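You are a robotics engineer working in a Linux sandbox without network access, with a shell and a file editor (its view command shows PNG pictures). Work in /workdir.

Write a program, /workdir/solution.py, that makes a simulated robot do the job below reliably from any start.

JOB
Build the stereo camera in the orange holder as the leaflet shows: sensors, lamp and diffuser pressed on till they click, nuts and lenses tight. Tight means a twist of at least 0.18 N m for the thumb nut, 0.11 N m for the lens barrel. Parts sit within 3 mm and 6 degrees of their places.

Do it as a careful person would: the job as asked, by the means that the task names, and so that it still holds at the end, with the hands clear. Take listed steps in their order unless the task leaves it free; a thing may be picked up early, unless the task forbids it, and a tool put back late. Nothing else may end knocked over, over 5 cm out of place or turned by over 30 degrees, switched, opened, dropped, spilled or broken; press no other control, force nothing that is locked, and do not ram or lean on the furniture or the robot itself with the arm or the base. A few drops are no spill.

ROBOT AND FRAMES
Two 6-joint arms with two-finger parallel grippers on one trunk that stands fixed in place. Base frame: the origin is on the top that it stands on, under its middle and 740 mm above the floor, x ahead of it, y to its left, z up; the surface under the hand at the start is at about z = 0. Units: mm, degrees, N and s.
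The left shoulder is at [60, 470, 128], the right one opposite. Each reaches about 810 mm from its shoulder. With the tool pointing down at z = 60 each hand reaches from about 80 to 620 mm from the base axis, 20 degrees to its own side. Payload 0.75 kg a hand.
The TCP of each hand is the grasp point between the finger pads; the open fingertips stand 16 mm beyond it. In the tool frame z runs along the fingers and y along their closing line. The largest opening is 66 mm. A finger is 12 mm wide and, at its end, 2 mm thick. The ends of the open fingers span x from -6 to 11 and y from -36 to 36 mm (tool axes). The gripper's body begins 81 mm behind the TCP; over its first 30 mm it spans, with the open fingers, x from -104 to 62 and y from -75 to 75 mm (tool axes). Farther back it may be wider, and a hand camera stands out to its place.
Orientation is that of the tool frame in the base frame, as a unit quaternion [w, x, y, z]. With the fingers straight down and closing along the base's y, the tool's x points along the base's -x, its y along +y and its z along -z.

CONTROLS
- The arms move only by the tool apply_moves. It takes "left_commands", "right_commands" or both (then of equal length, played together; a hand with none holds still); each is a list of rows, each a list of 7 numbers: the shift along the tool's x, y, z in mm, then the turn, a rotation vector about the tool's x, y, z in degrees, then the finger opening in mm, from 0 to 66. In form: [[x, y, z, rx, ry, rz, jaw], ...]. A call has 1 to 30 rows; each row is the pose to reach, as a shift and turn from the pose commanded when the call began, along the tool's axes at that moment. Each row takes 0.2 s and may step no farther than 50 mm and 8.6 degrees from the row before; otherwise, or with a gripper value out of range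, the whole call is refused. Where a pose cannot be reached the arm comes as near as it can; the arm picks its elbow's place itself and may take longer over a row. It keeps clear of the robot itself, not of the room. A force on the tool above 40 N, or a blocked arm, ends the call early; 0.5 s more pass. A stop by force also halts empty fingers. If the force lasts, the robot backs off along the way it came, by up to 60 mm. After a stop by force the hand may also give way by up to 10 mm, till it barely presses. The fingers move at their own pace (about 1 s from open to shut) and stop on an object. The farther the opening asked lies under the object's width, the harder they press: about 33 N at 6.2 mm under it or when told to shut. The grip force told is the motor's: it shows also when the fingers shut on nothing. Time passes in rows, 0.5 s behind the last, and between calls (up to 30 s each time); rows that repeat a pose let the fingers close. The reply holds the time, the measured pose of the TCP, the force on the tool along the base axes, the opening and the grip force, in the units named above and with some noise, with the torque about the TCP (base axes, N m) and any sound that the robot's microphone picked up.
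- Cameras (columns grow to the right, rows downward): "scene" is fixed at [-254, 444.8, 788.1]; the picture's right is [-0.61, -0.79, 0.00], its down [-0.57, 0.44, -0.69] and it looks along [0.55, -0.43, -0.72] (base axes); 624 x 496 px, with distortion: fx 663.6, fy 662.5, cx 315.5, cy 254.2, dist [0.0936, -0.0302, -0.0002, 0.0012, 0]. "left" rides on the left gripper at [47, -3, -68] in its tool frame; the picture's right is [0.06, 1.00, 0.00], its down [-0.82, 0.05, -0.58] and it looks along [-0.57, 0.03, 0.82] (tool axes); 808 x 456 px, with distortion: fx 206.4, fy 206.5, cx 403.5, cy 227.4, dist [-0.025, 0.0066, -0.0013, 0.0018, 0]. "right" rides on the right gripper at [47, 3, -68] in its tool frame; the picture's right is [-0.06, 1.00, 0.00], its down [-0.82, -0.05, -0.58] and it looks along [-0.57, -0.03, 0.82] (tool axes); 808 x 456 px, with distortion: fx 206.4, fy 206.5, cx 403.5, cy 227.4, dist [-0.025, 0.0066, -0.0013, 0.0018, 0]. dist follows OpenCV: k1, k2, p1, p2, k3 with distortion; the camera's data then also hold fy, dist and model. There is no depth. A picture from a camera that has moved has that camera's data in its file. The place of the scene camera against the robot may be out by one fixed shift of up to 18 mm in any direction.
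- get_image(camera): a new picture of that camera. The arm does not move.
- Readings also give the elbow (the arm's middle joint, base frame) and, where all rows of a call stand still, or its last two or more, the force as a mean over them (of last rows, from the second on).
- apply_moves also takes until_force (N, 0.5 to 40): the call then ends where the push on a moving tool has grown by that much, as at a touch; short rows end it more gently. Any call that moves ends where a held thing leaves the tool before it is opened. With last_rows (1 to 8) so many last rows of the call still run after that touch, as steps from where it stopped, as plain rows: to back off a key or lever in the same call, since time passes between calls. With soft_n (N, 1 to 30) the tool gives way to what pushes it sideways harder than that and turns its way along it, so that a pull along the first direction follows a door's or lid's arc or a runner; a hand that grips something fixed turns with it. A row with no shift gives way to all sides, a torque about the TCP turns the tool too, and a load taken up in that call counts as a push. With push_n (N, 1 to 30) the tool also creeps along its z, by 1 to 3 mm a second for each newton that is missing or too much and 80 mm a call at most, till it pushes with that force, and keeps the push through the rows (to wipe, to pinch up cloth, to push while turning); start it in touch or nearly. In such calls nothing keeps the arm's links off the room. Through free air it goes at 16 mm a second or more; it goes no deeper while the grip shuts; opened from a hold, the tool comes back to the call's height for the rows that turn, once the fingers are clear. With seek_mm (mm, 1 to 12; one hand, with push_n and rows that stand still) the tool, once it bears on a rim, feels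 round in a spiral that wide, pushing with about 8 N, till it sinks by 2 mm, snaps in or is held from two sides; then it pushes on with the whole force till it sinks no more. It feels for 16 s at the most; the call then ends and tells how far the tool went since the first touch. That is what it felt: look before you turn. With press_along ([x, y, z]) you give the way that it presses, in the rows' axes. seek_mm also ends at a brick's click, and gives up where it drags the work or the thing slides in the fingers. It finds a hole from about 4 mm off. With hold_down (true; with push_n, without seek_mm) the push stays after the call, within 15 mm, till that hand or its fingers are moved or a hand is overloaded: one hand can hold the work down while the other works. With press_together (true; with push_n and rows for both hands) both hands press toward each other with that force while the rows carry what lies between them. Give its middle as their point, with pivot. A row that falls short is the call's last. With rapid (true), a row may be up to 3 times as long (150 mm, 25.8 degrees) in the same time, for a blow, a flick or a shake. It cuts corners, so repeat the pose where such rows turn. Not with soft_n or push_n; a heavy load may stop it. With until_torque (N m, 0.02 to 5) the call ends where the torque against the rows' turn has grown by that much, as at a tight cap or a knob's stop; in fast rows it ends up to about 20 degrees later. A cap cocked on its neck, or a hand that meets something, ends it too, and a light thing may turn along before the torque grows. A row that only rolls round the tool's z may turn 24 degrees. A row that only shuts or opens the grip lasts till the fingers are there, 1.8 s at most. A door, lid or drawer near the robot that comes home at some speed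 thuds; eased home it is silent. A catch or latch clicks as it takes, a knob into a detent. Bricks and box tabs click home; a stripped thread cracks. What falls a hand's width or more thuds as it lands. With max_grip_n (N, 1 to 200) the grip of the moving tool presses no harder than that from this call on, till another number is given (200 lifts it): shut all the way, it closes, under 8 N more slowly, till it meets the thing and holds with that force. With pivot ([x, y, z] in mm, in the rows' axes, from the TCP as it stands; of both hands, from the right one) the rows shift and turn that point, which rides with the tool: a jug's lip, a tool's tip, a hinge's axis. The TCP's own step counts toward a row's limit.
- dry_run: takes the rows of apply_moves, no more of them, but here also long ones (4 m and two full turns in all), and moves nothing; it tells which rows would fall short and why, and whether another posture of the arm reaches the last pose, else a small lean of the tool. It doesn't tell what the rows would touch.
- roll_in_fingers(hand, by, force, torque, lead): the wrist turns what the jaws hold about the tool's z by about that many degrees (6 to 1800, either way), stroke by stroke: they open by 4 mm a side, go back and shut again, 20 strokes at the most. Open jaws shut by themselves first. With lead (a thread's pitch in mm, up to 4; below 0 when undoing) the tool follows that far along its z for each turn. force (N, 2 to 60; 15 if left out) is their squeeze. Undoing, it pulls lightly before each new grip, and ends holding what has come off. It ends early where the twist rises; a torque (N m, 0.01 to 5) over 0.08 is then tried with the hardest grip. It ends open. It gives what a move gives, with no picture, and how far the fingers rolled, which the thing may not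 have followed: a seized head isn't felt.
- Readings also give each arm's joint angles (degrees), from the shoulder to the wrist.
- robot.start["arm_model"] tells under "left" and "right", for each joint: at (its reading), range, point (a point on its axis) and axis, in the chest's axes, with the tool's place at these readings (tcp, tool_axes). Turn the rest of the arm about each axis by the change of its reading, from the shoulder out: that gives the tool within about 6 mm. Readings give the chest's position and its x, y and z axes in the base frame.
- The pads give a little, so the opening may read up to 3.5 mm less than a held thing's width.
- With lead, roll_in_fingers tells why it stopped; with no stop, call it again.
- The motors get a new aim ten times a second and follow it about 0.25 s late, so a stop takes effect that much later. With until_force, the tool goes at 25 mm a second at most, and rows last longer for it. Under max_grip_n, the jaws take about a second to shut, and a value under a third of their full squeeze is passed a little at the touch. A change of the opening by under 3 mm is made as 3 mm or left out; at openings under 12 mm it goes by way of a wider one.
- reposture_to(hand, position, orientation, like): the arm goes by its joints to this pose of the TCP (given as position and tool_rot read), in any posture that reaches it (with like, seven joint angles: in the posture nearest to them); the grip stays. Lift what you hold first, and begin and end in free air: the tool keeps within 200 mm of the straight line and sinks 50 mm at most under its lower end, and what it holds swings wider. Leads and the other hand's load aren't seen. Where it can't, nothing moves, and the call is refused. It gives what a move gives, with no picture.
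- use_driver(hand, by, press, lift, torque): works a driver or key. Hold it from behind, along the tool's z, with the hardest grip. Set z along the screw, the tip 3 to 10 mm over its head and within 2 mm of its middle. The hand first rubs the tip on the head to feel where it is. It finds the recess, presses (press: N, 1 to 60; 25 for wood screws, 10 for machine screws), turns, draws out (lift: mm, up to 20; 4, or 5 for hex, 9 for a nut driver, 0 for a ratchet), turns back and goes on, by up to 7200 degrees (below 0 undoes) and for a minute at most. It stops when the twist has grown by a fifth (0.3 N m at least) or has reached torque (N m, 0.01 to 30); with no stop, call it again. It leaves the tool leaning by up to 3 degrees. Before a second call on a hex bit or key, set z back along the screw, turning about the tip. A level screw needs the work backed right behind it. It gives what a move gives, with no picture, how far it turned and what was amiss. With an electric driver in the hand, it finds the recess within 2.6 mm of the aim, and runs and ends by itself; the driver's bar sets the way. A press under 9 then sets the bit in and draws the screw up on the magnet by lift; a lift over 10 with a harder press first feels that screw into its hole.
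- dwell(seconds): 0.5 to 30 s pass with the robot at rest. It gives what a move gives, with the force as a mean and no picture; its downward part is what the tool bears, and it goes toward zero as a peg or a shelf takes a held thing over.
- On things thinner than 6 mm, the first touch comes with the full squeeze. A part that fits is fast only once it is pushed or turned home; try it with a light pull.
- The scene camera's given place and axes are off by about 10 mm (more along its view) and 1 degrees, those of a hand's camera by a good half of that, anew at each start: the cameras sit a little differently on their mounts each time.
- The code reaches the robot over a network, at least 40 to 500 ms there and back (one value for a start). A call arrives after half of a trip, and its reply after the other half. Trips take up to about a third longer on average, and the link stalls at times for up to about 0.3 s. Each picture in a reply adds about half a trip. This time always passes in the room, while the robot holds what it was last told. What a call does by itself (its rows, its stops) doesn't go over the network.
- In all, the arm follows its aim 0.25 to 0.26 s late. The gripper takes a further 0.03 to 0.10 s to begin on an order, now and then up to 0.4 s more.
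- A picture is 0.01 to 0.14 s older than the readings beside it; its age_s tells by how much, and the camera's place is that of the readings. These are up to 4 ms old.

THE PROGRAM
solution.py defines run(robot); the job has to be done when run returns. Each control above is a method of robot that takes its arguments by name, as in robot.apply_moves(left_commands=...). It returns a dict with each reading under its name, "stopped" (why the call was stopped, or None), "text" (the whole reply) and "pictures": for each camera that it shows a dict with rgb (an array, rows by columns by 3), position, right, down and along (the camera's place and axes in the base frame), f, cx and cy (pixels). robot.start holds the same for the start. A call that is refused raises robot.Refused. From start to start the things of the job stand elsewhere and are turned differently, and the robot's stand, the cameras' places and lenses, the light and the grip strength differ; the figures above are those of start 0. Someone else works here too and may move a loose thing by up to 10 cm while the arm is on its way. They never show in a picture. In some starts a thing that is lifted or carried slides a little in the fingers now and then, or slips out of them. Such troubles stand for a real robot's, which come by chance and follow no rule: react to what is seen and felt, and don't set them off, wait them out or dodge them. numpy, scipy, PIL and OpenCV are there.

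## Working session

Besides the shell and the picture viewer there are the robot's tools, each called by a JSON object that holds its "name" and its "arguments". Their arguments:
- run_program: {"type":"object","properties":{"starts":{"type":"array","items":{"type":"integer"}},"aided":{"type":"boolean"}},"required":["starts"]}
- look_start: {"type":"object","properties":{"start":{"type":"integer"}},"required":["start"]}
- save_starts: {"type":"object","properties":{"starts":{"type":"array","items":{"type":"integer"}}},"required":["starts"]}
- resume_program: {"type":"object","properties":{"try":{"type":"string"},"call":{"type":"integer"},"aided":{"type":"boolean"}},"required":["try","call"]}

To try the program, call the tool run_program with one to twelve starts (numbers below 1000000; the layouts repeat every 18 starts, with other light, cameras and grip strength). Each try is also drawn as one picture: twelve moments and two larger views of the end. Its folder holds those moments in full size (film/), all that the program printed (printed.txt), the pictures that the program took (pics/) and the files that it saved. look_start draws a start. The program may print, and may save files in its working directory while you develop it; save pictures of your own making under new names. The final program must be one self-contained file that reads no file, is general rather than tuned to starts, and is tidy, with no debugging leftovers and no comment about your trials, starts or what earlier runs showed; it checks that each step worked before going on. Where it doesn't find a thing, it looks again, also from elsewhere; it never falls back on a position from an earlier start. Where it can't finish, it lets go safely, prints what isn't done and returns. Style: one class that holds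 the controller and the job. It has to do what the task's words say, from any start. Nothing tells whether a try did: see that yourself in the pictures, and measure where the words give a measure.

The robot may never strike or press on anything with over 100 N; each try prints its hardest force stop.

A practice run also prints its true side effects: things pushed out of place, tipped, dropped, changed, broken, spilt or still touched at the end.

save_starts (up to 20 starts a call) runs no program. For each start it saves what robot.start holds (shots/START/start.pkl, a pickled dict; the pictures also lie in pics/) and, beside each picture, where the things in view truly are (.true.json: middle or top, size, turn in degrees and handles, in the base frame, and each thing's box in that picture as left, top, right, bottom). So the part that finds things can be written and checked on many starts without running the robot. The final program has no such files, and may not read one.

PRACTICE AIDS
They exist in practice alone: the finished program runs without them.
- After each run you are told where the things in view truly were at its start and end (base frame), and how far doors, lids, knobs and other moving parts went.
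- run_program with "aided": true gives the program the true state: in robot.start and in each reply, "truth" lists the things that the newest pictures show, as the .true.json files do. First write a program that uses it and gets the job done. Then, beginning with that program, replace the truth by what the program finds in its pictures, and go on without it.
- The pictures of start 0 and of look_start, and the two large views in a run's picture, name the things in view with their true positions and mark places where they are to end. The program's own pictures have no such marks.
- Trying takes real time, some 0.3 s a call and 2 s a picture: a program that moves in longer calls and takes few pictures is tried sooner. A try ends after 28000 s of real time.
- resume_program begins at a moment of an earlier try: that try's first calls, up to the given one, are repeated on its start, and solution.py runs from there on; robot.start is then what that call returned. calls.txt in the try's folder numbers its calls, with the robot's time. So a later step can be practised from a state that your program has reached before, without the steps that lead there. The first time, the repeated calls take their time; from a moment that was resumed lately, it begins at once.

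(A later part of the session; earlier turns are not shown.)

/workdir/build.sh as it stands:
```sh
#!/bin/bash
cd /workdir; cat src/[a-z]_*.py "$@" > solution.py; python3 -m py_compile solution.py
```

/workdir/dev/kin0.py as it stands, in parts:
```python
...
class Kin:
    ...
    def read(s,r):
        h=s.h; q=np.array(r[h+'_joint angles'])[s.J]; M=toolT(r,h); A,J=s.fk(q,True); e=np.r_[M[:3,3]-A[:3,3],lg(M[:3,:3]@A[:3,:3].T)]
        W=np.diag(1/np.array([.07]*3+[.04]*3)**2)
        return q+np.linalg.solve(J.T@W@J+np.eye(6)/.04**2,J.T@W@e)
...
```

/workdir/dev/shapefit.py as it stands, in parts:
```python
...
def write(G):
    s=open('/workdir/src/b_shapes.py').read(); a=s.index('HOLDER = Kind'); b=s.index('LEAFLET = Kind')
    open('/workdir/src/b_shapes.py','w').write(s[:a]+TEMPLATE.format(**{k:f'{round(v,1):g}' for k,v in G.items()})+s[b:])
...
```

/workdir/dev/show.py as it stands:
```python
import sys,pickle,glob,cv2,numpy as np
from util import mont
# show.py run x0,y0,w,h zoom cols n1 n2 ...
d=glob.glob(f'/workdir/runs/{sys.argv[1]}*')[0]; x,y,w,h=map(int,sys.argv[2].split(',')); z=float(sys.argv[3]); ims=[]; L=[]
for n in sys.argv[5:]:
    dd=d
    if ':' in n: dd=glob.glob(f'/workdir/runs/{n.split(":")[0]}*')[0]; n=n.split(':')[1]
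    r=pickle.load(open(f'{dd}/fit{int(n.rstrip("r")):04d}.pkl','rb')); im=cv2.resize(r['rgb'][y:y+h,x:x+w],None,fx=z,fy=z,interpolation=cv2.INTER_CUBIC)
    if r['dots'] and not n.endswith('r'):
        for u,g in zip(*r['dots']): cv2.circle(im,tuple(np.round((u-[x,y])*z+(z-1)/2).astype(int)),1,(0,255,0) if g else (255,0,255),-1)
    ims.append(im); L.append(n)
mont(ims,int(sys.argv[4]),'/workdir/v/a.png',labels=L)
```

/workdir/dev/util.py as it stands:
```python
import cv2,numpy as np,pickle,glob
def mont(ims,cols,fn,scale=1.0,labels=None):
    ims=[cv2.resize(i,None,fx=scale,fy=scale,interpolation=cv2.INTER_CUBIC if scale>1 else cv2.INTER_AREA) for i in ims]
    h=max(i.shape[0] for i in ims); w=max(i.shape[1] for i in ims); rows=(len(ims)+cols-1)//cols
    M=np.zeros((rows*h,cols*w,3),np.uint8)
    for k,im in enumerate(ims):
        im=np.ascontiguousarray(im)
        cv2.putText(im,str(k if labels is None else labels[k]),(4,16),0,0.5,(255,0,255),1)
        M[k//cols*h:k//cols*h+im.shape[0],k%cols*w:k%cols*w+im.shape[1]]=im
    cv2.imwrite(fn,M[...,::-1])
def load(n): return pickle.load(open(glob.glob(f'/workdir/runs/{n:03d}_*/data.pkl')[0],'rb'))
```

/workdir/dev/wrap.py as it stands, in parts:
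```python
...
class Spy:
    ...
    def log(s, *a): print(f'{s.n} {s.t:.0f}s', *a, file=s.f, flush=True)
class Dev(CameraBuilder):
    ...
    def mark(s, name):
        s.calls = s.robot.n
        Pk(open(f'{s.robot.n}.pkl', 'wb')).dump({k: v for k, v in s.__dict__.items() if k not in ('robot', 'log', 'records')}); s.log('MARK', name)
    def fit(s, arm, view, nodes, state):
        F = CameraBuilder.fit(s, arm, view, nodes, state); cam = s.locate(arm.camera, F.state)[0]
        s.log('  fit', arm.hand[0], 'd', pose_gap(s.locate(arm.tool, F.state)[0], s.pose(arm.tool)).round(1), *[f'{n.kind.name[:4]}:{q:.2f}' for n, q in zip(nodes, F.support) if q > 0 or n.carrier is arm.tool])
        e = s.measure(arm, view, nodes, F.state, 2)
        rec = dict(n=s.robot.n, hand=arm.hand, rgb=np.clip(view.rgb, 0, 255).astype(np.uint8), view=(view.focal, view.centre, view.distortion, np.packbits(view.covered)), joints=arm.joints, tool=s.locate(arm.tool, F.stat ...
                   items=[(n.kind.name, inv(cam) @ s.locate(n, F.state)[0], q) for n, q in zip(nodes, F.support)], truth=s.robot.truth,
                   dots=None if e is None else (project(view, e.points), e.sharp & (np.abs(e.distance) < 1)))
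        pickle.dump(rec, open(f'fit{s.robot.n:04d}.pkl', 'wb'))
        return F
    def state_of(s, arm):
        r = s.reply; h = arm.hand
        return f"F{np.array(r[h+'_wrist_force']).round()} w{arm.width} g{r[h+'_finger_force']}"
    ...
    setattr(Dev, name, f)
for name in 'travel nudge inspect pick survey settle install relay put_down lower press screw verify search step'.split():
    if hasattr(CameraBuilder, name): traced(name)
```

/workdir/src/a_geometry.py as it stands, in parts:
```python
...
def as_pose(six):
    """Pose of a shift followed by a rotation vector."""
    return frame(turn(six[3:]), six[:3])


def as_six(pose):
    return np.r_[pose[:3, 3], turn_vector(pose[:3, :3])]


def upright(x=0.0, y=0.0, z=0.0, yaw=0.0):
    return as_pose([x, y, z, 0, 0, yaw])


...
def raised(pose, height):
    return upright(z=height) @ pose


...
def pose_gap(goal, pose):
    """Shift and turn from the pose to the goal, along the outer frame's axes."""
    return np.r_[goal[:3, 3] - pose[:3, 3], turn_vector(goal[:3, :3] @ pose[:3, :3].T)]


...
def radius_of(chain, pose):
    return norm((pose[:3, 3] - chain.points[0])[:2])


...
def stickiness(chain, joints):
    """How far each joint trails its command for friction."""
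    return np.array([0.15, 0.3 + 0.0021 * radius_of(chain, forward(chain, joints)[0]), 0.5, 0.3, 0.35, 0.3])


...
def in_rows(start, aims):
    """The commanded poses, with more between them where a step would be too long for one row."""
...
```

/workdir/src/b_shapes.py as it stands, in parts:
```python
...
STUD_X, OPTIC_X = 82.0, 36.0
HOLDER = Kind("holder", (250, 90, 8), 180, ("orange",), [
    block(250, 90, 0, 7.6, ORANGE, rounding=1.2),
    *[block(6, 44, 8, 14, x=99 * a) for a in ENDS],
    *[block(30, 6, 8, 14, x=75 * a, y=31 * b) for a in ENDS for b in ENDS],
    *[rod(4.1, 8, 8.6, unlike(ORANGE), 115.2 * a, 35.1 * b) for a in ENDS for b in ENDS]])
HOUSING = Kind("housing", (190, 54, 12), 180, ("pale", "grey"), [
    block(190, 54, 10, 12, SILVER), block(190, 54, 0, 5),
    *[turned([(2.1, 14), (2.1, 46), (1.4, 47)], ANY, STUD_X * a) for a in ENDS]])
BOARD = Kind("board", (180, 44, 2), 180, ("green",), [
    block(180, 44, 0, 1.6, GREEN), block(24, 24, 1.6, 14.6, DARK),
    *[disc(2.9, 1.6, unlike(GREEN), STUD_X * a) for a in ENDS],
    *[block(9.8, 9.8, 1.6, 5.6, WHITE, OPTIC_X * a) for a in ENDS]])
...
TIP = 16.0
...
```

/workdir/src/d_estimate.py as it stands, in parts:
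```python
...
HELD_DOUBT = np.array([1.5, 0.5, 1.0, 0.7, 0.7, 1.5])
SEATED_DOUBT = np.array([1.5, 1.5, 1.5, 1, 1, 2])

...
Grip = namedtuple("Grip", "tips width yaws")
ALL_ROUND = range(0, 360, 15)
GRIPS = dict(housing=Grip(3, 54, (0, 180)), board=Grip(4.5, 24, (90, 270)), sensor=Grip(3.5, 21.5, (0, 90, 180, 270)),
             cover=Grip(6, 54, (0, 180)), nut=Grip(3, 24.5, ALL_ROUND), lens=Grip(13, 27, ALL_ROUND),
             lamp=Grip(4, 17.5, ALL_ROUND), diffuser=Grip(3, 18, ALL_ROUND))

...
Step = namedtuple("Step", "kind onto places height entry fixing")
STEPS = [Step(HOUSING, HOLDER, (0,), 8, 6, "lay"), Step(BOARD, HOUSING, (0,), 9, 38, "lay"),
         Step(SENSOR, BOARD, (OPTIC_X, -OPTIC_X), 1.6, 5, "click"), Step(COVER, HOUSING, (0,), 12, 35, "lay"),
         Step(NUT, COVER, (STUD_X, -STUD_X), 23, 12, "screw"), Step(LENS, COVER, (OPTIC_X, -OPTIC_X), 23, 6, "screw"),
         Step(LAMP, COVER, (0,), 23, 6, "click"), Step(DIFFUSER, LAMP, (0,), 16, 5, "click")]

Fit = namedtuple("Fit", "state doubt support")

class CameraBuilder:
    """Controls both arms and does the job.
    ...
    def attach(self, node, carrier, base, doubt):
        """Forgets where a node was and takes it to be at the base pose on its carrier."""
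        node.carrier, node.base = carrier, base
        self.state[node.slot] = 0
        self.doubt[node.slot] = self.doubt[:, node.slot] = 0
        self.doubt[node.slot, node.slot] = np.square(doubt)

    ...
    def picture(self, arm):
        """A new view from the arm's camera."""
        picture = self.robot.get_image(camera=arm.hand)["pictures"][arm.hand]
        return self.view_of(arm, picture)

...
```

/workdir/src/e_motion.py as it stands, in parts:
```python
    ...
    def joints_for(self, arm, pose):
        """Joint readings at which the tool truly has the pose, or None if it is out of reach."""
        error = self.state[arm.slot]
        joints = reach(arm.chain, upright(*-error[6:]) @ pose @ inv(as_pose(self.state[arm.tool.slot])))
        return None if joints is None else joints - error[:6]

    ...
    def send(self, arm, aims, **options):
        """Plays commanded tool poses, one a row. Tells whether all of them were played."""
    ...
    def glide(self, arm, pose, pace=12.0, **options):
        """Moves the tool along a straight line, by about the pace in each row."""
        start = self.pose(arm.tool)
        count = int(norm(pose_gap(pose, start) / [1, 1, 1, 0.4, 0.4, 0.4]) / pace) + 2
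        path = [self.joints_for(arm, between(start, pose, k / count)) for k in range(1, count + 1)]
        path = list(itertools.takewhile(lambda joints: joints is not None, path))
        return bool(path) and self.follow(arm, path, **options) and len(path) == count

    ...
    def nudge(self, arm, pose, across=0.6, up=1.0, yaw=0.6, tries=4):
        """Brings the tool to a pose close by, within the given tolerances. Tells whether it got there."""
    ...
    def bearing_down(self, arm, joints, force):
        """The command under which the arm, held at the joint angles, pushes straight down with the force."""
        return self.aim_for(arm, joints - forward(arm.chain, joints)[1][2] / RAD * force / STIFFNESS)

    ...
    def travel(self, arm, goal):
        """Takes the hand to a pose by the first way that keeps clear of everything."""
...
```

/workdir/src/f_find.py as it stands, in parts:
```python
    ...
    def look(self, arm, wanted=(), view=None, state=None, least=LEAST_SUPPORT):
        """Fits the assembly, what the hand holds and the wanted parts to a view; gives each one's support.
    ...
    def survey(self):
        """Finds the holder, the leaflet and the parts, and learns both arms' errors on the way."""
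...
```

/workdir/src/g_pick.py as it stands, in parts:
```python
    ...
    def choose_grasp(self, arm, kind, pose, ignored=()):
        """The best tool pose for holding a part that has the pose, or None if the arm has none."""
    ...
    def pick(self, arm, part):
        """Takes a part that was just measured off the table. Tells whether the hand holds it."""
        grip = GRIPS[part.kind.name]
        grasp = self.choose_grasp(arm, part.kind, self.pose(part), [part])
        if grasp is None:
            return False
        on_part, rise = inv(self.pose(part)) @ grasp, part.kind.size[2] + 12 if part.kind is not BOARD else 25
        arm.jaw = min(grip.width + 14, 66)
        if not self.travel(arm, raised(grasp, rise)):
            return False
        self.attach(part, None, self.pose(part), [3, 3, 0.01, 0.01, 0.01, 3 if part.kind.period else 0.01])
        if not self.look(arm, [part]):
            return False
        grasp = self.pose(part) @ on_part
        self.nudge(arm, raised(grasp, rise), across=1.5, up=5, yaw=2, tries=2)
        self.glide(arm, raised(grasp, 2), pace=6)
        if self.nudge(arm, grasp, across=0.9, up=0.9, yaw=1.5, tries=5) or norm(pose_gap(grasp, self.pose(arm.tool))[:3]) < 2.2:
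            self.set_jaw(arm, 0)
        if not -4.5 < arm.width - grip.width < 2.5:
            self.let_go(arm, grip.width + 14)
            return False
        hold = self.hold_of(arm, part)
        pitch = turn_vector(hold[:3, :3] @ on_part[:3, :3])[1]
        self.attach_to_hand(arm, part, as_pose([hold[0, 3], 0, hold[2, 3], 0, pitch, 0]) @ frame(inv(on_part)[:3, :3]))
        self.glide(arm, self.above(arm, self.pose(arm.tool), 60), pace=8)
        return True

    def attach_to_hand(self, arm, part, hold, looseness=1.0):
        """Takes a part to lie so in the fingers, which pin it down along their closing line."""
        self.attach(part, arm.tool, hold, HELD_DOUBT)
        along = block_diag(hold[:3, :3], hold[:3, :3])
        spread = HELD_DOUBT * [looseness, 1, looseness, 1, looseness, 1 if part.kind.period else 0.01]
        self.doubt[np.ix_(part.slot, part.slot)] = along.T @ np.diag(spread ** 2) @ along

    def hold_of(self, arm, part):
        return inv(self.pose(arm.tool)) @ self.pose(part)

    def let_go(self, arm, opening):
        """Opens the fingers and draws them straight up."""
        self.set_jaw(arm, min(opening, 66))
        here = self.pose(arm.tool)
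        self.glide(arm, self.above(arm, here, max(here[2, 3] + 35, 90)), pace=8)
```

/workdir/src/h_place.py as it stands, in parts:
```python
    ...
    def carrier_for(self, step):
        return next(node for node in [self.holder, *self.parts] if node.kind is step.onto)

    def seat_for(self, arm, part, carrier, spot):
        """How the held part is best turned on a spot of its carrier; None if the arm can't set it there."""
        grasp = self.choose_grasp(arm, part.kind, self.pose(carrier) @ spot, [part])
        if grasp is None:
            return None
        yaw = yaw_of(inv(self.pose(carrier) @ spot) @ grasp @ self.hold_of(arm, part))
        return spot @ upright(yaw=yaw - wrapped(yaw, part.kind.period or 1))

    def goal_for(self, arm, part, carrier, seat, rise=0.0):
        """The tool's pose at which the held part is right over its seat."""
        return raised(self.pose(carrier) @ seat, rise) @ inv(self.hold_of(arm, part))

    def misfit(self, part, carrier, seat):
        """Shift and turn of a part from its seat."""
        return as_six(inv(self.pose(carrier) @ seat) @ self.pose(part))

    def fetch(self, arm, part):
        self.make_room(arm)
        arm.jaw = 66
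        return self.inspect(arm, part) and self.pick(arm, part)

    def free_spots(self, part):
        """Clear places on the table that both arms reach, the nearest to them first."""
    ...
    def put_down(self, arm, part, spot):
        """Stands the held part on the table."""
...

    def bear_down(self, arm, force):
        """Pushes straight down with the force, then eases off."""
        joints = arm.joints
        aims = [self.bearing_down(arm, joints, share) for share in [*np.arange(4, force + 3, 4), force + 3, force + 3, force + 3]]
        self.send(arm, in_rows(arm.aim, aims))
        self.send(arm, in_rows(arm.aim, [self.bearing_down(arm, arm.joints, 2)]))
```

View /workdir/v/a.png

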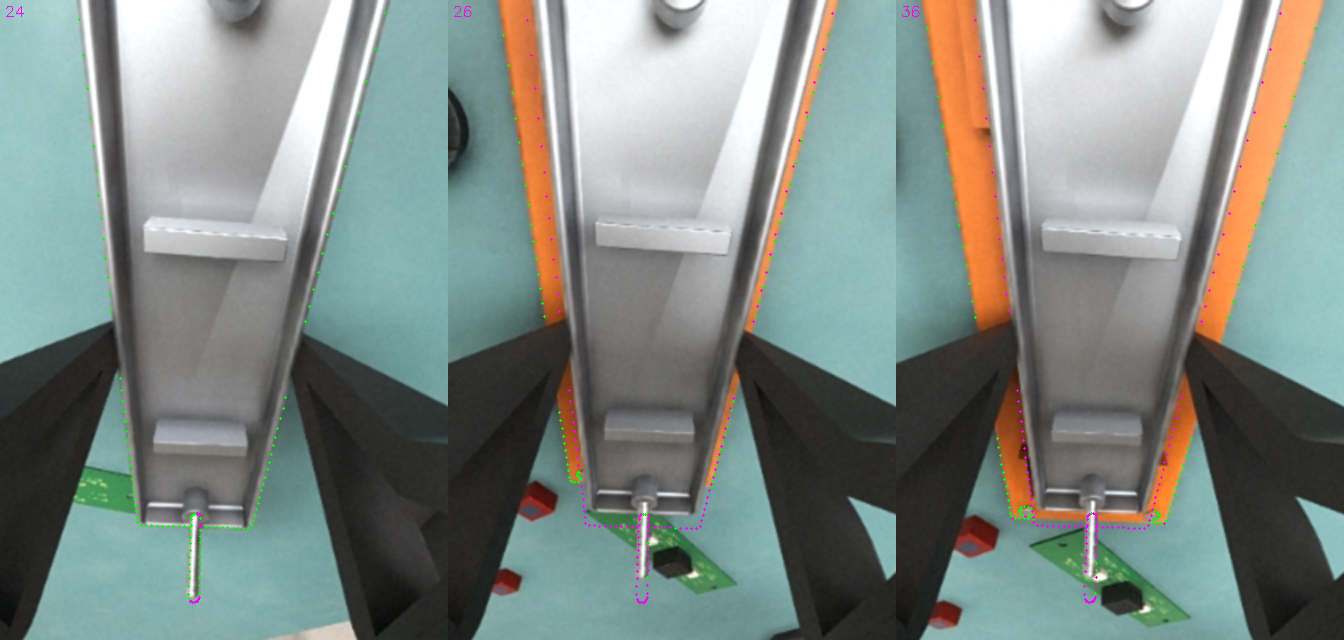

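```bash
cd /workdir && python3 - <<'E'
p='src/d_estimate.py'; s=open(p).read()
s=s.replace('Step(HOUSING, HOLDER, (0,), 8, 6, "lay"), Step(BOARD, HOUSING, (0,), 9, 38, "lay")','Step(HOUSING, HOLDER, (0,), 8, 7, "lay"), Step(BOARD, HOUSING, (0,), 16, 31, "lay")')
s=s.replace('1.6, 5, "click")','1.6, 4, "click")')
s=s.replace("SEATED_DOUBT =","SLID_DOUBT = np.array([3, 0.5, 3, 1, 4, 1.5])\nSEATED_DOUBT =")
s=s.replace("housing=Grip(3, 54","housing=Grip(3.2, 54").replace("nut=Grip(3,","nut=Grip(3.2,").replace("diffuser=Grip(3,","diffuser=Grip(3.2,")
open(p,'w').write(s)
p='src/b_shapes.py'; s=open(p).read()
s=s.replace("[(2.1, 14), (2.1, 46)","[(2.1, 17), (2.1, 46)")
open(p,'w').write(s)
p='src/g_pick.py'; s=open(p).read()
s=s.replace('''        self.glide(arm, raised(grasp, 2), pace=6)
        if self.nudge(arm, grasp, across=0.9, up=0.9, yaw=1.5, tries=5) or norm(pose_gap(grasp, self.pose(arm.tool))[:3]) < 2.2:
''','''        self.glide(arm, raised(grasp, 0.5), pace=6)
        if self.nudge(arm, grasp, across=1.0, up=1.3, yaw=1.5, tries=3) or self.nudge(arm, grasp, across=1.8, up=2.3, yaw=3):
''')
s=s.replace('''    def attach_to_hand(self, arm, part, hold, looseness=1.0):''','''    def attach_to_hand(self, arm, part, hold, doubt=HELD_DOUBT):''')
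s=s.replace('''        self.attach(part, arm.tool, hold, HELD_DOUBT)
        along = block_diag(hold[:3, :3], hold[:3, :3])
        spread = HELD_DOUBT * [looseness, 1, looseness, 1, looseness, 1 if part.kind.period else 0.01]
''','''        self.attach(part, arm.tool, hold, doubt)
        along = block_diag(hold[:3, :3], hold[:3, :3])
        spread = doubt * [1, 1, 1, 1, 1, 1 if part.kind.period else 0.01]
''')
s=s.replace('''    def let_go(self''','''    def check_hold(self, arm, part):
        """Measures how a part lies in the fingers, anew if it has slid. Tells whether it is still held."""
        if arm.width < GRIPS[part.kind.name].width - 8:
            return False
        view = self.picture(arm)
        if self.look(arm, [part], view, least=0.7):
            return True
        hold, tries = self.hold_of(arm, part), []
        before = part.base, self.state.copy(), self.doubt.copy()
        for slide, pitch in itertools.product((0, 5, -4), (0, 6, -6)):
            guess = as_pose([0, 0, slide + TIP, 0, pitch, 0]) @ upright(z=-TIP) @ hold
            self.attach_to_hand(arm, part, guess, SLID_DOUBT)
            tries.append((self.fit(arm, view, [part], self.state).support[0] - 0.002 * len(tries), guess))
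        self.attach_to_hand(arm, part, max(tries, key=lambda entry: entry[0])[1], SLID_DOUBT)
        if self.look(arm, [part], view):
            return True
        part.base, self.state, self.doubt = before
        return False

    def let_go(self''')
open(p,'w').write(s)
p='src/h_place.py'; s=open(p).read()
s=s[:s.index('    def bear_down')]+'''    def bear_down(self, arm, force):
        """Pushes straight down with the force, then eases off. Tells whether a click was heard."""
        joints = arm.joints
        lead = stickiness(arm.chain, joints) * np.sign(self.joints_for(arm, raised(self.pose(arm.tool), -5)) - joints)
        lead[[0, 3, 5]] = 0
        shares = [*np.arange(3, force, 4), force, force, force]
        self.send(arm, in_rows(arm.aim, [self.bearing_down(arm, joints + lead, share) for share in shares]))
        clicked = "snap" in str(self.reply.get("heard"))
        self.pushed = self.reply[arm.hand + "_wrist_force"]
        self.send(arm, in_rows(arm.aim, [self.bearing_down(arm, arm.joints, 1)]))
        return clicked

    def height_over(self, part, carrier, seat):
        """How far the higher end of a part is over its seat."""
        pose = inv(self.pose(carrier) @ seat) @ self.pose(part)
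        return pose[2, 3] + abs(pose[2, 0]) * min(part.kind.size[0] / 2, STUD_X)

    def lower(self, arm, part, carrier, seat, entry):
        """Brings the held part over its seat and down into its guides, trying round about if it catches on them."""
        def goal(rise):
            return self.goal_for(arm, part, carrier, seat @ upright(*offset), rise)

        yaw = 0.35 if part.kind.size[0] > 50 else 1.5
        for offset in SEARCH:
            self.glide(arm, goal(entry + 5), pace=5)
            if not self.check_hold(arm, part):
                return False
            self.nudge(arm, goal(entry + 4.5), across=0.55, up=2.5, yaw=yaw, tries=3)
            self.trace('hover', arm, part, carrier, seat)
            self.glide(arm, goal(entry - 4), pace=2)
            self.trace('entry', arm, part, carrier, seat)
            if self.misfit(part, carrier, seat)[2] > entry - 2.5:
                self.bear_down(arm, 3)
                self.trace('borne', arm, part, carrier, seat)
            if not self.check_hold(arm, part):
                return False
            self.trace('seen', arm, part, carrier, seat)
            if self.height_over(part, carrier, seat) < entry - 2:
                return True
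        return False
'''
open(p,'w').write(s)
p='src/d_estimate.py'; s=open(p).read()
s=s.replace("Fit = namedtuple(","SEARCH = [(0, 0), (0, 0), (0.9, 0), (-0.9, 0), (0, 0.9), (0, -0.9), (1.6, 0), (-1.6, 0)]\n\nFit = namedtuple(")
open(p,'w').write(s)
p='dev/wrap.py'; s=open(p).read()
s=s.replace("    def state_of(","""    def trace(s, tag, arm, part, carrier, seat): s.log('  ', tag, s.misfit(part, carrier, seat).round(1), s.state_of(arm))
    def truth(s, name): s.log('   truth', [(t['centre'], t['foot_top_z'], t['yaw'], t['tilt']) for t in s.robot.truth or [] if name in t['name']])
    def check_hold(s, arm, part):
        h = s.hold_of(arm, part); b = part.base; s.quiet = 0; r = CameraBuilder.check_hold(s, arm, part)
        if part.base is not b or not r: s.log('  SLID', r, pose_gap(s.hold_of(arm, part), h).round(1), 'w', arm.width)
        return r
    def state_of(""")
s=s.replace("        s.log('  fit', arm","        if len(nodes) == 1 and nodes[0].carrier is arm.tool: return F\n        s.log('  fit', arm")
s=s.replace("'travel nudge inspect","'travel inspect")
open(p,'w').write(s)
E
cat > dev/exp8.py <<'E'
def fetch_for(c,step,x):
    carrier=c.carrier_for(step); spot=upright(x,0,step.height); P=c.pose(carrier)@spot; opts=[]
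    for arm in c.arms:
        if c.choose_grasp(arm,step.kind,P) is None: continue
        for p in c.parts:
            if p.kind is step.kind and p.carrier is None and p.base is not None:
                opts.append((radius_of(arm.chain,P)+150*(c.choose_grasp(arm,p.kind,c.pose(p),[p]) is None),arm,p))
    _,arm,p=min(opts,key=lambda o:o[0])
    if c.choose_grasp(arm,p.kind,c.pose(p),[p]) is None:
        other=c.arms[arm is c.arms[0]]; s=next(c.free_spots(p)); c.log('relay',as_six(s))
        assert c.fetch(other,p); c.put_down(other,p,s)
    assert c.fetch(arm,p)
    c.check_hold(arm,p); seat=c.seat_for(arm,p,carrier,spot)
    return arm,p,carrier,seat
def run(robot):
    c=Dev(robot); c.survey()
    for step in STEPS[:5]:
      for x in step.places:
        arm,p,carrier,seat=fetch_for(c,step,x); G=lambda r:c.goal_for(arm,p,carrier,seat,r); M=lambda t:c.trace(t,arm,p,carrier,seat)
        c.travel(arm,G(step.entry+25)); c.check_hold(arm,p); c.cur=arm,p,carrier,seat; c.mark('high '+p.kind.name)
        if step.fixing=='screw': return
        assert c.lower(arm,p,carrier,seat,step.entry)
        c.glide(arm,G(-1),pace=3); M('down'); c.bear_down(arm,4); M('borne'); c.log(c.pushed)
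        if step.fixing=='click':
            for f in (10,16,22):
                k=c.bear_down(arm,f); M(f'pushed {f} {c.pushed}')
                if k: break
        c.check_hold(arm,p); M('seen'); c.truth(p.kind.name)
        c.attach(p,carrier,seat,SEATED_DOUBT); c.let_go(arm,GRIPS[p.kind.name].width+12); c.look(arm); M('free'); c.truth(p.kind.name); c.mark('placed '+p.kind.name)
E
./build.sh dev/wrap.py dev/exp8.py
```

```text
(no output)
```

{"name": "run_program", "arguments": {"starts": [0,1], "aided": true}}

```text
start 0: the program crashed; ended at 261 s after 125 calls; force stops 0; side effects: none; picture: runs/013_start0/film.png
truly, at the start (base frame, mm): camera housing middle [132.0, 188.0, 24.0], turned -130.0 degrees; camera board middle [311.0, 212.0, 8.0], turned -56.0 degrees; camera cover middle [376.0, -246.0, 15.0], turned -85.0 degrees; image sensor middle [412.0, 130.0, 7.0], turned 37.0 degrees; thumb nut middle [227.0, -75.0, 6.0], turned -1.0 degrees; lens barrel middle [178.0, -365.0, 14.0], turned 51.0 degrees; image sensor middle [462.0, 266.0, 7.0], turned 33.0 degrees; thumb nut middle [227.0, -468.0, 6.0], turned -120.0 degrees; lens barrel middle [415.0, -78.0, 14.0], turned -175.0 degrees; fill lamp middle [462.0, -1.0, 11.0], turned 164.0 degrees; lamp diffuser middle [206.0, -128.0, 8.0], turned -179.0 degrees; camera leaflet middle [589.0, -20.0, 133.0], turned -90.0 degrees
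truly, at the end (base frame, mm): camera housing middle [341.0, -20.0, 32.0], turned -90.0 degrees; camera board middle [341.0, -21.0, 32.0], turned -90.0 degrees; camera cover middle [376.0, -246.0, 15.0], turned -85.0 degrees; image sensor middle [132.0, 0.0, 7.0], turned -1.0 degrees; thumb nut middle [227.0, -75.0, 6.0], turned -1.0 degrees; lens barrel middle [178.0, -365.0, 14.0], turned 51.0 degrees; image sensor middle [341.0, 15.0, 33.0], turned 0.0 degrees; thumb nut middle [227.0, -468.0, 6.0], turned -120.0 degrees; lens barrel middle [415.0, -78.0, 14.0], turned -175.0 degrees; fill lamp middle [462.0, -1.0, 11.0], turned 164.0 degrees; lamp diffuser middle [206.0, -128.0, 8.0], turned -179.0 degrees
Traceback (most recent call last):
  File "solution.py", line 1306, in run
    arm,p,carrier,seat=fetch_for(c,step,x); G=lambda r:c.goal_for(arm,p,carrier,seat,r); M=lambda t:c.trace(t,arm,p,carrier,seat)
                       ~~~~~~~~~^^^^^^^^^^
  File "solution.py", line 1299, in fetch_for
    assert c.fetch(arm,p)
           ~~~~~~~^^^^^^^
AssertionError

start 1: the program crashed; ended at 141 s after 88 calls; force stops 0; side effects: wc housing is still touched; picture: runs/013_start1/film.png
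truly, at the start (base frame, mm): camera housing middle [47.0, 264.0, 24.0], turned -12.0 degrees; camera board middle [339.0, 405.0, 8.0], turned -62.0 degrees; camera cover middle [477.0, -189.0, 15.0], turned 112.0 degrees; image sensor middle [510.0, 521.0, 7.0], turned 117.0 degrees; thumb nut middle [275.0, 280.0, 6.0], turned 168.0 degrees; lens barrel middle [259.0, -265.0, 14.0], turned -164.0 degrees; image sensor middle [277.0, 192.0, 7.0], turned -141.0 degrees; thumb nut middle [247.0, 87.0, 6.0], turned -35.0 degrees; lens barrel middle [155.0, 132.0, 14.0], turned -11.0 degrees; fill lamp middle [237.0, -108.0, 11.0], turned -178.0 degrees; lamp diffuser middle [229.0, -26.0, 8.0], turned 26.0 degrees; camera leaflet middle [534.0, 234.0, 133.0], turned -94.0 degrees
truly, at the end (base frame, mm): camera housing middle [339.0, 134.0, 36.0], turned -90.0 degrees; camera board middle [339.0, 405.0, 8.0], turned -62.0 degrees; camera cover middle [477.0, -189.0, 15.0], turned 112.0 degrees; image sensor middle [510.0, 521.0, 7.0], turned 117.0 degrees; thumb nut middle [275.0, 280.0, 6.0], turned 168.0 degrees; lens barrel middle [259.0, -265.0, 14.0], turned -164.0 degrees; image sensor middle [277.0, 192.0, 7.0], turned -141.0 degrees; thumb nut middle [247.0, 87.0, 6.0], turned -35.0 degrees; lens barrel middle [155.0, 132.0, 14.0], turned -11.0 degrees; fill lamp middle [237.0, -108.0, 11.0], turned -178.0 degrees; lamp diffuser middle [229.0, -26.0, 8.0], turned 26.0 degrees; camera leaflet middle [534.0, 234.0, 133.0], turned -94.0 degrees
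Traceback (most recent call last):
  File "solution.py", line 1309, in run
    assert c.lower(arm,p,carrier,seat,step.entry)
           ~~~~~~~^^^^^^^^^^^^^^^^^^^^^^^^^^^^^^^
AssertionError
```

```bash
cd /workdir; sed -n '/pick l hous/,$p' runs/013_start1/log.txt | cut -c1-130 | head -60
```

```text
22 47s pick l housing [  0.3   0.   19.4  -0.1  -0.  180. ] -> True F[ 0. -0. -3.] w53.8 g25.2
23 47s   fit l d [ 0.   0.1  0.  -0.  -0.   0. ] hold:0.84 hous:0.96
25 55s travel l [347. 128.  59.] gap [-0.5 -0.5  2.4 -0.4 -0.1 -0.3] -> True 
26 55s   fit l d [ 0.3 -0.1 -0.1  0.1 -0.  -0. ] hold:0.86 hous:0.85
26 55s MARK high housing
28 58s   fit l d [ 0.   0.1 -0.   0.1  0.   0. ] hold:0.96 hous:0.85
31 63s    hover [-0.1 -0.1  9.1  0.1 -0.1  0.1] F[ 2. -2. -4.] w53.8 g24.8
32 66s    entry [-0.6 -0.5  4.3 -0.2  0.2  0. ] F[ 4. -4.  1.] w53.8 g24.8
33 66s   fit l d [-0.   0.1  0.   0.  -0.  -0. ] hold:0.97 hous:0.43
33 66s   fit l d [-0.   0.1  0.   0.  -0.  -0. ] hold:0.94 hous:0.79
33 66s   SLID True [ 0.8  0.  -0.4  0.   2.9 -0. ] w 53.8
33 66s    seen [ 0.2 -0.3  4.8 -0.3 -2.8  0. ] F[ 4. -4.  1.] w53.8 g24.8
35 68s   fit l d [-0.   0.1 -0.   0.   0.   0. ] hold:0.97 hous:0.79
35 68s    hover [ 0.3 -0.4 11.  -0.1 -0.1 -0.2] F[-0. -1. -3.] w53.8 g25.0
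36 71s    entry [-0.4  0.4  4.9 -0.   0.1 -0. ] F[-2.  2. -2.] w53.8 g24.7
38 73s    borne [-1.   0.1  4.5 -0.1  0.3  0.1] F[ 1. -2. -2.] w53.8 g24.9
39 73s   fit l d [-0.   0.1  0.   0.  -0.  -0. ] hold:0.94 hous:0.40
39 73s   fit l d [-0.   0.1  0.   0.  -0.  -0. ] hold:0.93 hous:0.88
39 73s   SLID True [ 0.1 -0.   0.4  0.1  3.2 -0.1] w 53.8
39 73s    seen [-0.9  0.2  4.1 -0.  -2.9  0.1] F[ 1. -2. -2.] w53.8 g24.9
41 76s   fit l d [-0. -0.  0. -0.  0.  0.] hold:0.96 hous:0.86
42 78s    hover [ 1.3  0.1 11.6 -0.  -0.1  0.2] F[ 2. -3. -2.] w53.8 g25.3
43 80s    entry [0.2 0.3 5.  0.  0.3 0.1] F[-1.  1. -2.] w53.8 g24.9
45 82s    borne [0.2 0.3 5.  0.  0.3 0.1] F[ 4. -4.  3.] w53.8 g25.9
46 82s   fit l d [-0.   0.1  0.   0.  -0.  -0. ] hold:0.95 hous:0.38
46 82s   fit l d [-0.   0.1  0.   0.  -0.  -0. ] hold:0.91 hous:0.78
46 82s   SLID True [-1.9  0.   0.   0.2  3.2 -0.2] w 53.8
46 82s    seen [-1.6  0.2  5.2  0.2 -2.9  0.3] F[ 4. -4.  3.] w53.8 g25.9
48 85s   fit l d [-0.  0. -0.  0.  0.  0.] hold:0.94 hous:0.60
48 85s   fit l d [-0.  0.  0.  0.  0.  0.] hold:0.94 hous:0.86
48 85s   SLID True [-0.5 -0.1  0.9  0.1  0.7  0.1] w 53.8
51 91s    hover [-0.4 -0.4 11.4 -0.  -0.1  0.2] F[ 2. -2. -3.] w53.8 g25.1
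52 93s    entry [-1.6 -0.3  5.  -0.2  0.2 -0. ] F[-2.  2. -0.] w53.8 g24.8
54 95s    borne [-1.8 -0.3  4.7 -0.2  0.3  0.1] F[-2.  2. -2.] w53.8 g25.0
55 95s   fit l d [ 0.  0.  0.  0. -0. -0.] hold:0.88 hous:0.45
55 95s   fit l d [ 0.  0.  0.  0. -0. -0.] hold:0.84 hous:0.88
55 95s   SLID True [ 0.9 -0.1 -0.1  0.3  3.7  0. ] w 53.8
55 95s    seen [-0.9 -0.3  4.7  0.1 -3.4  0. ] F[-2.  2. -2.] w53.8 g25.0
57 98s   fit l d [-0.  0. -0.  0.  0.  0.] hold:0.98 hous:0.89
60 103s    hover [ 0.2  1.6 10.5  0.1 -0.1 -0. ] F[ 2. -2. -4.] w53.8 g25.0
61 106s    entry [-0.2  0.6  5.6 -0.4  0.4 -0.2] F[-1.  2. -1.] w53.8 g25.0
63 108s    borne [-0.4  0.6  4.9 -0.5  0.6 -0. ] F[ 2. -0. -2.] w53.8 g24.8
64 108s   fit l d [-0.   0.1  0.   0.  -0.  -0. ] hold:0.90 hous:0.37
64 108s   fit l d [-0.   0.1  0.   0.  -0.  -0. ] hold:0.83 hous:0.87
64 108s   SLID True [-1.6  0.   1.   0.4  4.2 -0.1] w 53.8
64 108s    seen [-2.1  0.5  4.4 -0.1 -3.5  0. ] F[ 2. -0. -2.] w53.8 g24.8
66 111s   fit l d [-0.1  0.   0.   0.   0.   0. ] hold:1.00 hous:0.88
66 111s    hover [ 0.4 -0.7 13.6 -0.3  0.2 -0.2] F[-1.  0. -4.] w53.8 g25.3
67 114s    entry [-0.4 -0.4  5.5 -0.2  0.3 -0.3] F[-0.  1. -1.] w53.8 g24.9
69 116s    borne [-0.6 -0.3  5.3 -0.2  0.4 -0.1] F[-2.  1. -3.] w53.8 g24.8
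70 116s   fit l d [-0.   0.1 -0.   0.  -0.   0. ] hold:0.88 hous:0.41
70 116s   fit l d [-0.   0.1 -0.   0.  -0.   0. ] hold:0.84 hous:0.92
70 116s   SLID True [-0.2 -0.   0.4  0.1  3.8  0. ] w 53.8
70 116s    seen [-0.8 -0.3  5.  -0.  -3.4 -0.1] F[-2.  1. -3.] w53.8 g24.8
72 118s   fit l d [ 0.  0. -0.  0. -0.  0.] hold:1.00 hous:0.91
75 124s    hover [ 1.6  0.2 10.6  0.  -0.1 -0. ] F[-1.  0. -4.] w53.8 g24.8
76 126s    entry [-0.4 -0.7  8.6 -0.9  0.5 -0.3] F[-3.  1. -1.] w53.8 g24.7
78 128s    borne [ 0.6 -0.3  6.  -0.9  0.5 -0. ] F[-2.  2. -3.] w53.8 g24.7
79 128s   fit l d [-0.  0.  0.  0. -0. -0.] hold:0.85 hous:0.39
79 128s   fit l d [-0.  0.  0.  0. -0. -0.] hold:0.74 hous:0.93
```

```bash
cd /workdir && sed -n '/pick l hous/,$p' runs/013_start0/log.txt | cut -c1-130 | grep -v "travel"
```

```text
22 56s pick l housing [ 0.   0.  19.1 -0.  -0.2 -0. ] -> True F[-0. -3. -1.] w53.8 g32.6
23 56s   fit l d [ 0.   0.1 -0.2  0.  -0.   0.1] hold:0.88 hous:0.91
25 62s   fit l d [ 0.  -0.1 -0.2  0.   0.  -0. ] hold:1.00 hous:0.73
25 62s MARK high housing
27 66s   fit l d [-0.   0.1  0.1  0.  -0.   0.1] hold:0.96 hous:0.72
30 72s    hover [-1.2  0.8 11.7  0.3 -0.   0.2] F[-6.  9. -5.] w53.8 g32.8
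31 75s    entry [-1.3 -0.7  9.1 -0.4  0.7 -0.2] F[-6. 11. -4.] w53.8 g33.6
33 78s    borne [-1.6 -0.6  4.9 -0.4  0.6 -0. ] F[-2.  2. -2.] w53.8 g33.4
34 78s   fit l d [-0.  -0.  -0.1 -0.  -0.   0. ] hold:0.96 hous:0.46
34 78s   fit l d [-0.  -0.  -0.1 -0.  -0.   0. ] hold:0.97 hous:0.93
34 78s   SLID True [ 0.2 -0.1  0.1 -0.8  2.5  0.2] w 53.8
34 78s    seen [-2.1 -0.6  4.7  0.4  3.1 -0.2] F[-2.  2. -2.] w53.8 g33.4
36 81s   fit l d [-0.1  0.2  0.2  0.1  0.   0. ] hold:0.60 hous:0.87
37 84s    hover [-0.4 -0.4 12.9 -0.1  0.4  0.1] F[ 1. -2. -2.] w53.8 g33.2
38 87s    entry [-0.6 -0.8  5.2 -0.1  0.3  0.1] F[ 2. -4. -1.] w53.6 g32.9
40 90s    borne [-1.4 -1.  10.2 -0.3  0.4  0.1] F[-9. 15. -3.] w53.8 g32.9
41 90s   fit l d [-0.1  0.1  0.2  0.1  0.   0. ] hold:0.84 hous:0.50
41 90s   fit l d [-0.1  0.1  0.2  0.   0.   0. ] hold:0.79 hous:0.87
41 90s   SLID True [-0.   0.1 -0.1 -0.3  2.5 -0.1] w 53.8
41 90s    seen [-1.6 -1.  10.5 -0.   2.9  0.2] F[-9. 15. -3.] w53.8 g32.9
43 93s   fit l d [ 0.1 -0.  -0.  -0.  -0.  -0. ] hold:0.99 hous:0.87
44 96s    hover [ 0.8 -0.3 11.6 -0.   0.1 -0.1] F[-0.  1. -4.] w53.8 g32.9
45 99s    entry [ 1.7 -0.2  4.5  0.2 -0.2  0.1] F[-7. 11. -3.] w53.6 g32.7
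47 102s    borne [ 3.2 -0.3  0.2  0.2 -0.8  0.1] F[-3.  3. -2.] w53.8 g32.3
48 102s   fit l d [-0. -0. -0.  0.  0.  0.] hold:0.91 hous:0.68
48 102s   fit l d [-0. -0. -0. -0.  0.  0.] hold:0.87 hous:0.89
48 102s   SLID True [ 0.9  0.  -0.7 -0.3  1.   0. ] w 53.8
48 102s    seen [ 2.2 -0.2  0.7  0.5  0.1  0.1] F[-3.  3. -2.] w53.8 g32.3
48 102s lower l housing [-1.7  0.  18.7 -0.8 -6.2  0. ] holder [342.3 -19.7   0.    0.   -0.   90.2] [0. 0. 8.] gap [-342.6   19.2
49 105s    down [ 1.1 -1.   0.8  0.2 -0.3 -0.1] F[ 3. -6.  2.] w53.8 g33.2
51 108s    borne [ 1.1 -1.   0.8  0.2 -0.4 -0.1] F[-5.  8. -2.] w53.8 g33.3
51 108s [-8.8, 15.4, 10.0]
52 108s   fit l d [-0.1 -0.  -0.1  0.   0.   0. ] hold:0.88 hous:0.81
52 108s    seen [ 0.9 -0.9  0.9  0.4 -0.3 -0. ] F[-5.  8. -2.] w53.8 g33.3
52 108s    truth [([341.0, -21.0, 32.0], [8.0, 55.0], -90.0, 0)]
55 113s   fit l d [ 0.2 -0.   0.   0.  -0.1 -0. ] hold:1.00 hous:0.96
55 113s    free [ 0.4 -0.6  0.1  0.2  0.  -0.1] F[-3.  6. -2.] w65.8 g0.0
55 113s    truth [([341.0, -21.0, 32.0], [8.0, 55.0], -90.0, 0)]
55 113s MARK placed housing
57 118s   fit l d [-0.   0.  -0.1  0.  -0.  -0. ] boar:0.94
57 118s inspect l board [311.8 211.7   0.    0.    0.  124.6] -> True 
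59 123s   fit l d [-0.5  0.4 -0.5  0.1  0.  -0.2] hold:0.65 hous:0.28 boar:0.92
64 135s pick l board [ -0.    0.4  20.9   0.    0.  -90. ] -> True F[ 1. -0. -1.] w22.9 g32.9
65 135s   fit l d [ 0.  -0.1  0.   0.   0.   0. ] hold:0.82 hous:0.46 boar:0.96
67 140s   fit l d [-0.1 -0.4 -0.1 -0.3 -0.   0.1] hold:0.99 hous:0.93 boar:0.94
67 140s MARK high board
69 144s   fit l d [-0.1 -0.1 -0.2 -0.  -0.   0. ] hold:0.96 hous:0.93 boar:0.97
69 144s    hover [-0.6 -0.3 37.9 -0.1 -0.1 -0.2] F[-2.  4. -2.] w22.9 g32.6
70 148s    entry [-0.7  0.2 29.7 -0.1  0.2  0. ] F[ 4. -8.  2.] w22.9 g33.1
72 151s    borne [ 1.2  1.5 19.9  0.7 -0.8  0.1] F[-6. 10. -4.] w22.9 g33.2
73 151s   fit l d [-0.  -0.1 -0.1  0.   0.  -0. ] hold:0.91 hous:0.85 boar:0.95
73 151s    seen [ 0.9  1.4 19.8  0.8 -0.8  0. ] F[-6. 10. -4.] w22.9 g33.2
73 151s lower l board [ -0.1   0.4  20.6  -0.3  -0.5 -90. ] housing [ 0.3 -0.9  8.2 -0.   0.5 -0.1] [ 0.  0. 16.] gap [-342.2   17
74 155s    down [-1.  -0.2  1.8 -0.3  0.3  0.1] F[  5. -10.   2.] w22.9 g33.0
76 158s    borne [-0.4  0.2  0.6 -0.1  0.   0.1] F[-6. 11. -3.] w22.9 g33.3
76 158s [-3.4, 4.5, 11.4]
77 158s   fit l d [-0.1 -0.  -0.3 -0.   0.1 -0. ] hold:0.77 hous:0.79 boar:0.77
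77 158s    seen [-0.3  0.2  0.5  0.   0.1  0.1] F[-6. 11. -3.] w22.9 g33.3
77 158s    truth [([341.0, -20.0, 33.0], [25.0, 41.0], -90.0, 0)]
80 163s   fit l d [ 0. -0.  0. -0.  0.  0.] hold:0.98 hous:0.92 boar:0.91
80 163s    free [-0.4  0.2 -0.4  0.1 -0.4  0.1] F[ 2. -3. -2.] w35.8 g0.1
80 163s    truth [([341.0, -20.0, 32.0], [24.0, 39.0], -90.0, 0)]
80 163s MARK placed board
82 168s   fit l d [-0.  0.  0.  0.  0.  0.] sens:1.00
82 168s inspect l sensor [463.9 268.3  -0.   -0.   -0.   32.8] -> True 
84 173s   fit l d [ 0.  0. -0.  0. -0. -0.] sens:1.00
90 187s pick l sensor [ 0.9  0.  21.8  0.  -0.3 -0. ] -> True F[-3.  1. -1.] w21.3 g32.9
91 187s   fit l d [ 0.  0.  0.  0. -0.  0.] sens:1.00
93 192s   fit l d [-0.1 -0.3 -0.4 -0.1  0.  -0. ] hold:0.92 hous:0.90 boar:0.89 sens:1.00
93 192s MARK high sensor
95 196s   fit l d [ 0.1 -0.1 -0.1 -0.  -0.  -0. ] hold:0.89 hous:0.78 boar:0.93 sens:1.00
95 196s    hover [0.2 0.5 8.9 0.2 0.  0.1] F[-0.  1. -2.] w21.3 g32.9
96 200s    entry [ 0.2 -0.5  1.7  0.   0.   0.1] F[-5.  8. -2.] w21.3 g33.0
98 202s    borne [ 0.4 -0.6  1.3  0.1 -0.   0.1] F[-4.  6. -1.] w21.3 g33.3
99 202s   fit l d [-0.3  0.2 -0.2  0.   0.  -0. ] hold:0.85 hous:0.82 boar:0.93 sens:1.00
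99 202s    seen [-0.1 -0.3  1.1  0.1  0.1  0. ] F[-4.  6. -1.] w21.3 g33.3
99 202s lower l sensor [ 0.1 -0.1 21.   0.  -0.7 -0.2] board [-0.3  0.2 15.5  0.4 -0.4  0.1] [36.  0.  2.] gap [-307.8  -16.6  -45
100 205s    down [ 0.4 -0.5  1.2 -0.1 -0.2  0. ] F[-5.  9. -4.] w21.3 g32.8
102 208s    borne [ 0.7 -0.8  1.  -0.1 -0.4 -0. ] F[-2.  4. -0.] w21.3 g33.5
102 208s [3.0, -4.5, 15.7]
103 210s    * apply_moves {} None {'heard': 'snap'}
104 211s    pushed 10 [0.2, 0.5, 23.0] [ 0.3 -0.4 -0.1 -0.1 -0.3 -0. ] F[-4.  5. -1.] w21.3 g32.7
105 211s   fit l d [-0.   0.1 -0.1 -0.1  0.  -0. ] hold:0.82 hous:0.80 boar:0.89 sens:1.00
105 211s    seen [ 0.2 -0.2 -0.2 -0.1 -0.2  0. ] F[-4.  5. -1.] w21.3 g32.7
105 211s    truth [([412.0, 130.0, 7.0], [0.0, 13.0], 37.0, 0), ([341.0, 15.0, 33.0], [26.0, 39.0], 0.0, 0)]
108 217s   fit l d [ 0.1  0.1 -0.  -0.1 -0.1  0. ] hold:0.92 hous:0.91 boar:0.88 sens:1.00
108 217s    free [-0.1 -0.4  0.4  0.1 -0.1  0. ] F[-0.  2. -2.] w33.3 g0.0
108 217s    truth [([412.0, 130.0, 7.0], [0.0, 13.0], 37.0, 0), ([341.0, 15.0, 33.0], [26.0, 39.0], 0.0, 0)]
108 217s MARK placed sensor
108 217s relay [135.   0.   0.   0.   0.   0.]
110 221s   fit l d [ 0.  -0.1 -0.1  0.  -0.1 -0. ] hold:0.99 hous:0.74 boar:0.89 sens:0.78 sens:0.97
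110 221s inspect l sensor [414.4 132.2  -0.   -0.   -0.   36.4] -> True 
112 226s   fit l d [ 0.  -0.3 -0.2 -0.  -0.   0. ] hold:1.00 hous:0.67 boar:0.08 sens:1.00
117 238s pick l sensor [ 0.4  0.  19.3  0.  -0.2  0. ] -> True F[ 5. -4.  1.] w21.3 g33.3
119 243s   fit l d [ 0.   0.1 -0.   0.   0.   0. ] hold:1.00 hous:0.32 boar:0.99 sens:0.93 sens:1.00
124 255s put_down l sensor [134.7   1.1   0.    0.    0.   -0. ] [135.   0.   0.] gap [   0.6   -0.   -90.2   -0.6 -179.9   -0.6] 
125 261s inspect r sensor None -> False 
```

```bash
cd /workdir/dev && tail -4 ../runs/013_start1/log.txt | cut -c1-150; sed -n '/MARK survey/,/pick l hous/p;/inspect l hous/,/pick l hous/p' ../runs/013_start1/log.txt | cut -c1-150; ls ../runs/013_start0/pics | tail -2; python3 show.py 013_start1 310,90,190,300 2.6 3 23 28r 013_start0:52
```

```text
88 141s   fit l d [ 0. -0.  0. -0. -0.  0.] hold:0.75 hous:0.94
88 141s   SLID True [ 1.2  0.  -0.3 -0.1  3.6  0. ] w 53.8
88 141s    seen [-2.1  0.5  5.3 -0.3 -3.1 -0.1] F[ 3. -4.  0.] w53.8 g24.9
88 141s lower l housing [ 12.3   0.2  17.   46.5   2.2 173.7] holder [347.  127.6  -0.    0.    0.   90.1] [0. 0. 8.] gap [-346.2 -136.8  -23.  -111.9
17 37s inspect l housing [ 53.9 261.2  -0.   -0.   -0.  167.6] -> True 
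18 40s travel l [ 54. 261.  43.] gap [0.2 0.  0.4 0.1 0.1 0. ] -> True 
19 40s   fit l d [-0.   0.6 -0.4  0.   0.1  0. ] hold:0.82 hous:0.84
22 47s pick l housing [  0.3   0.   19.4  -0.1  -0.  180. ] -> True F[ 0. -0. -3.] w53.8 g25.2
148_left.json
148_left.png
```

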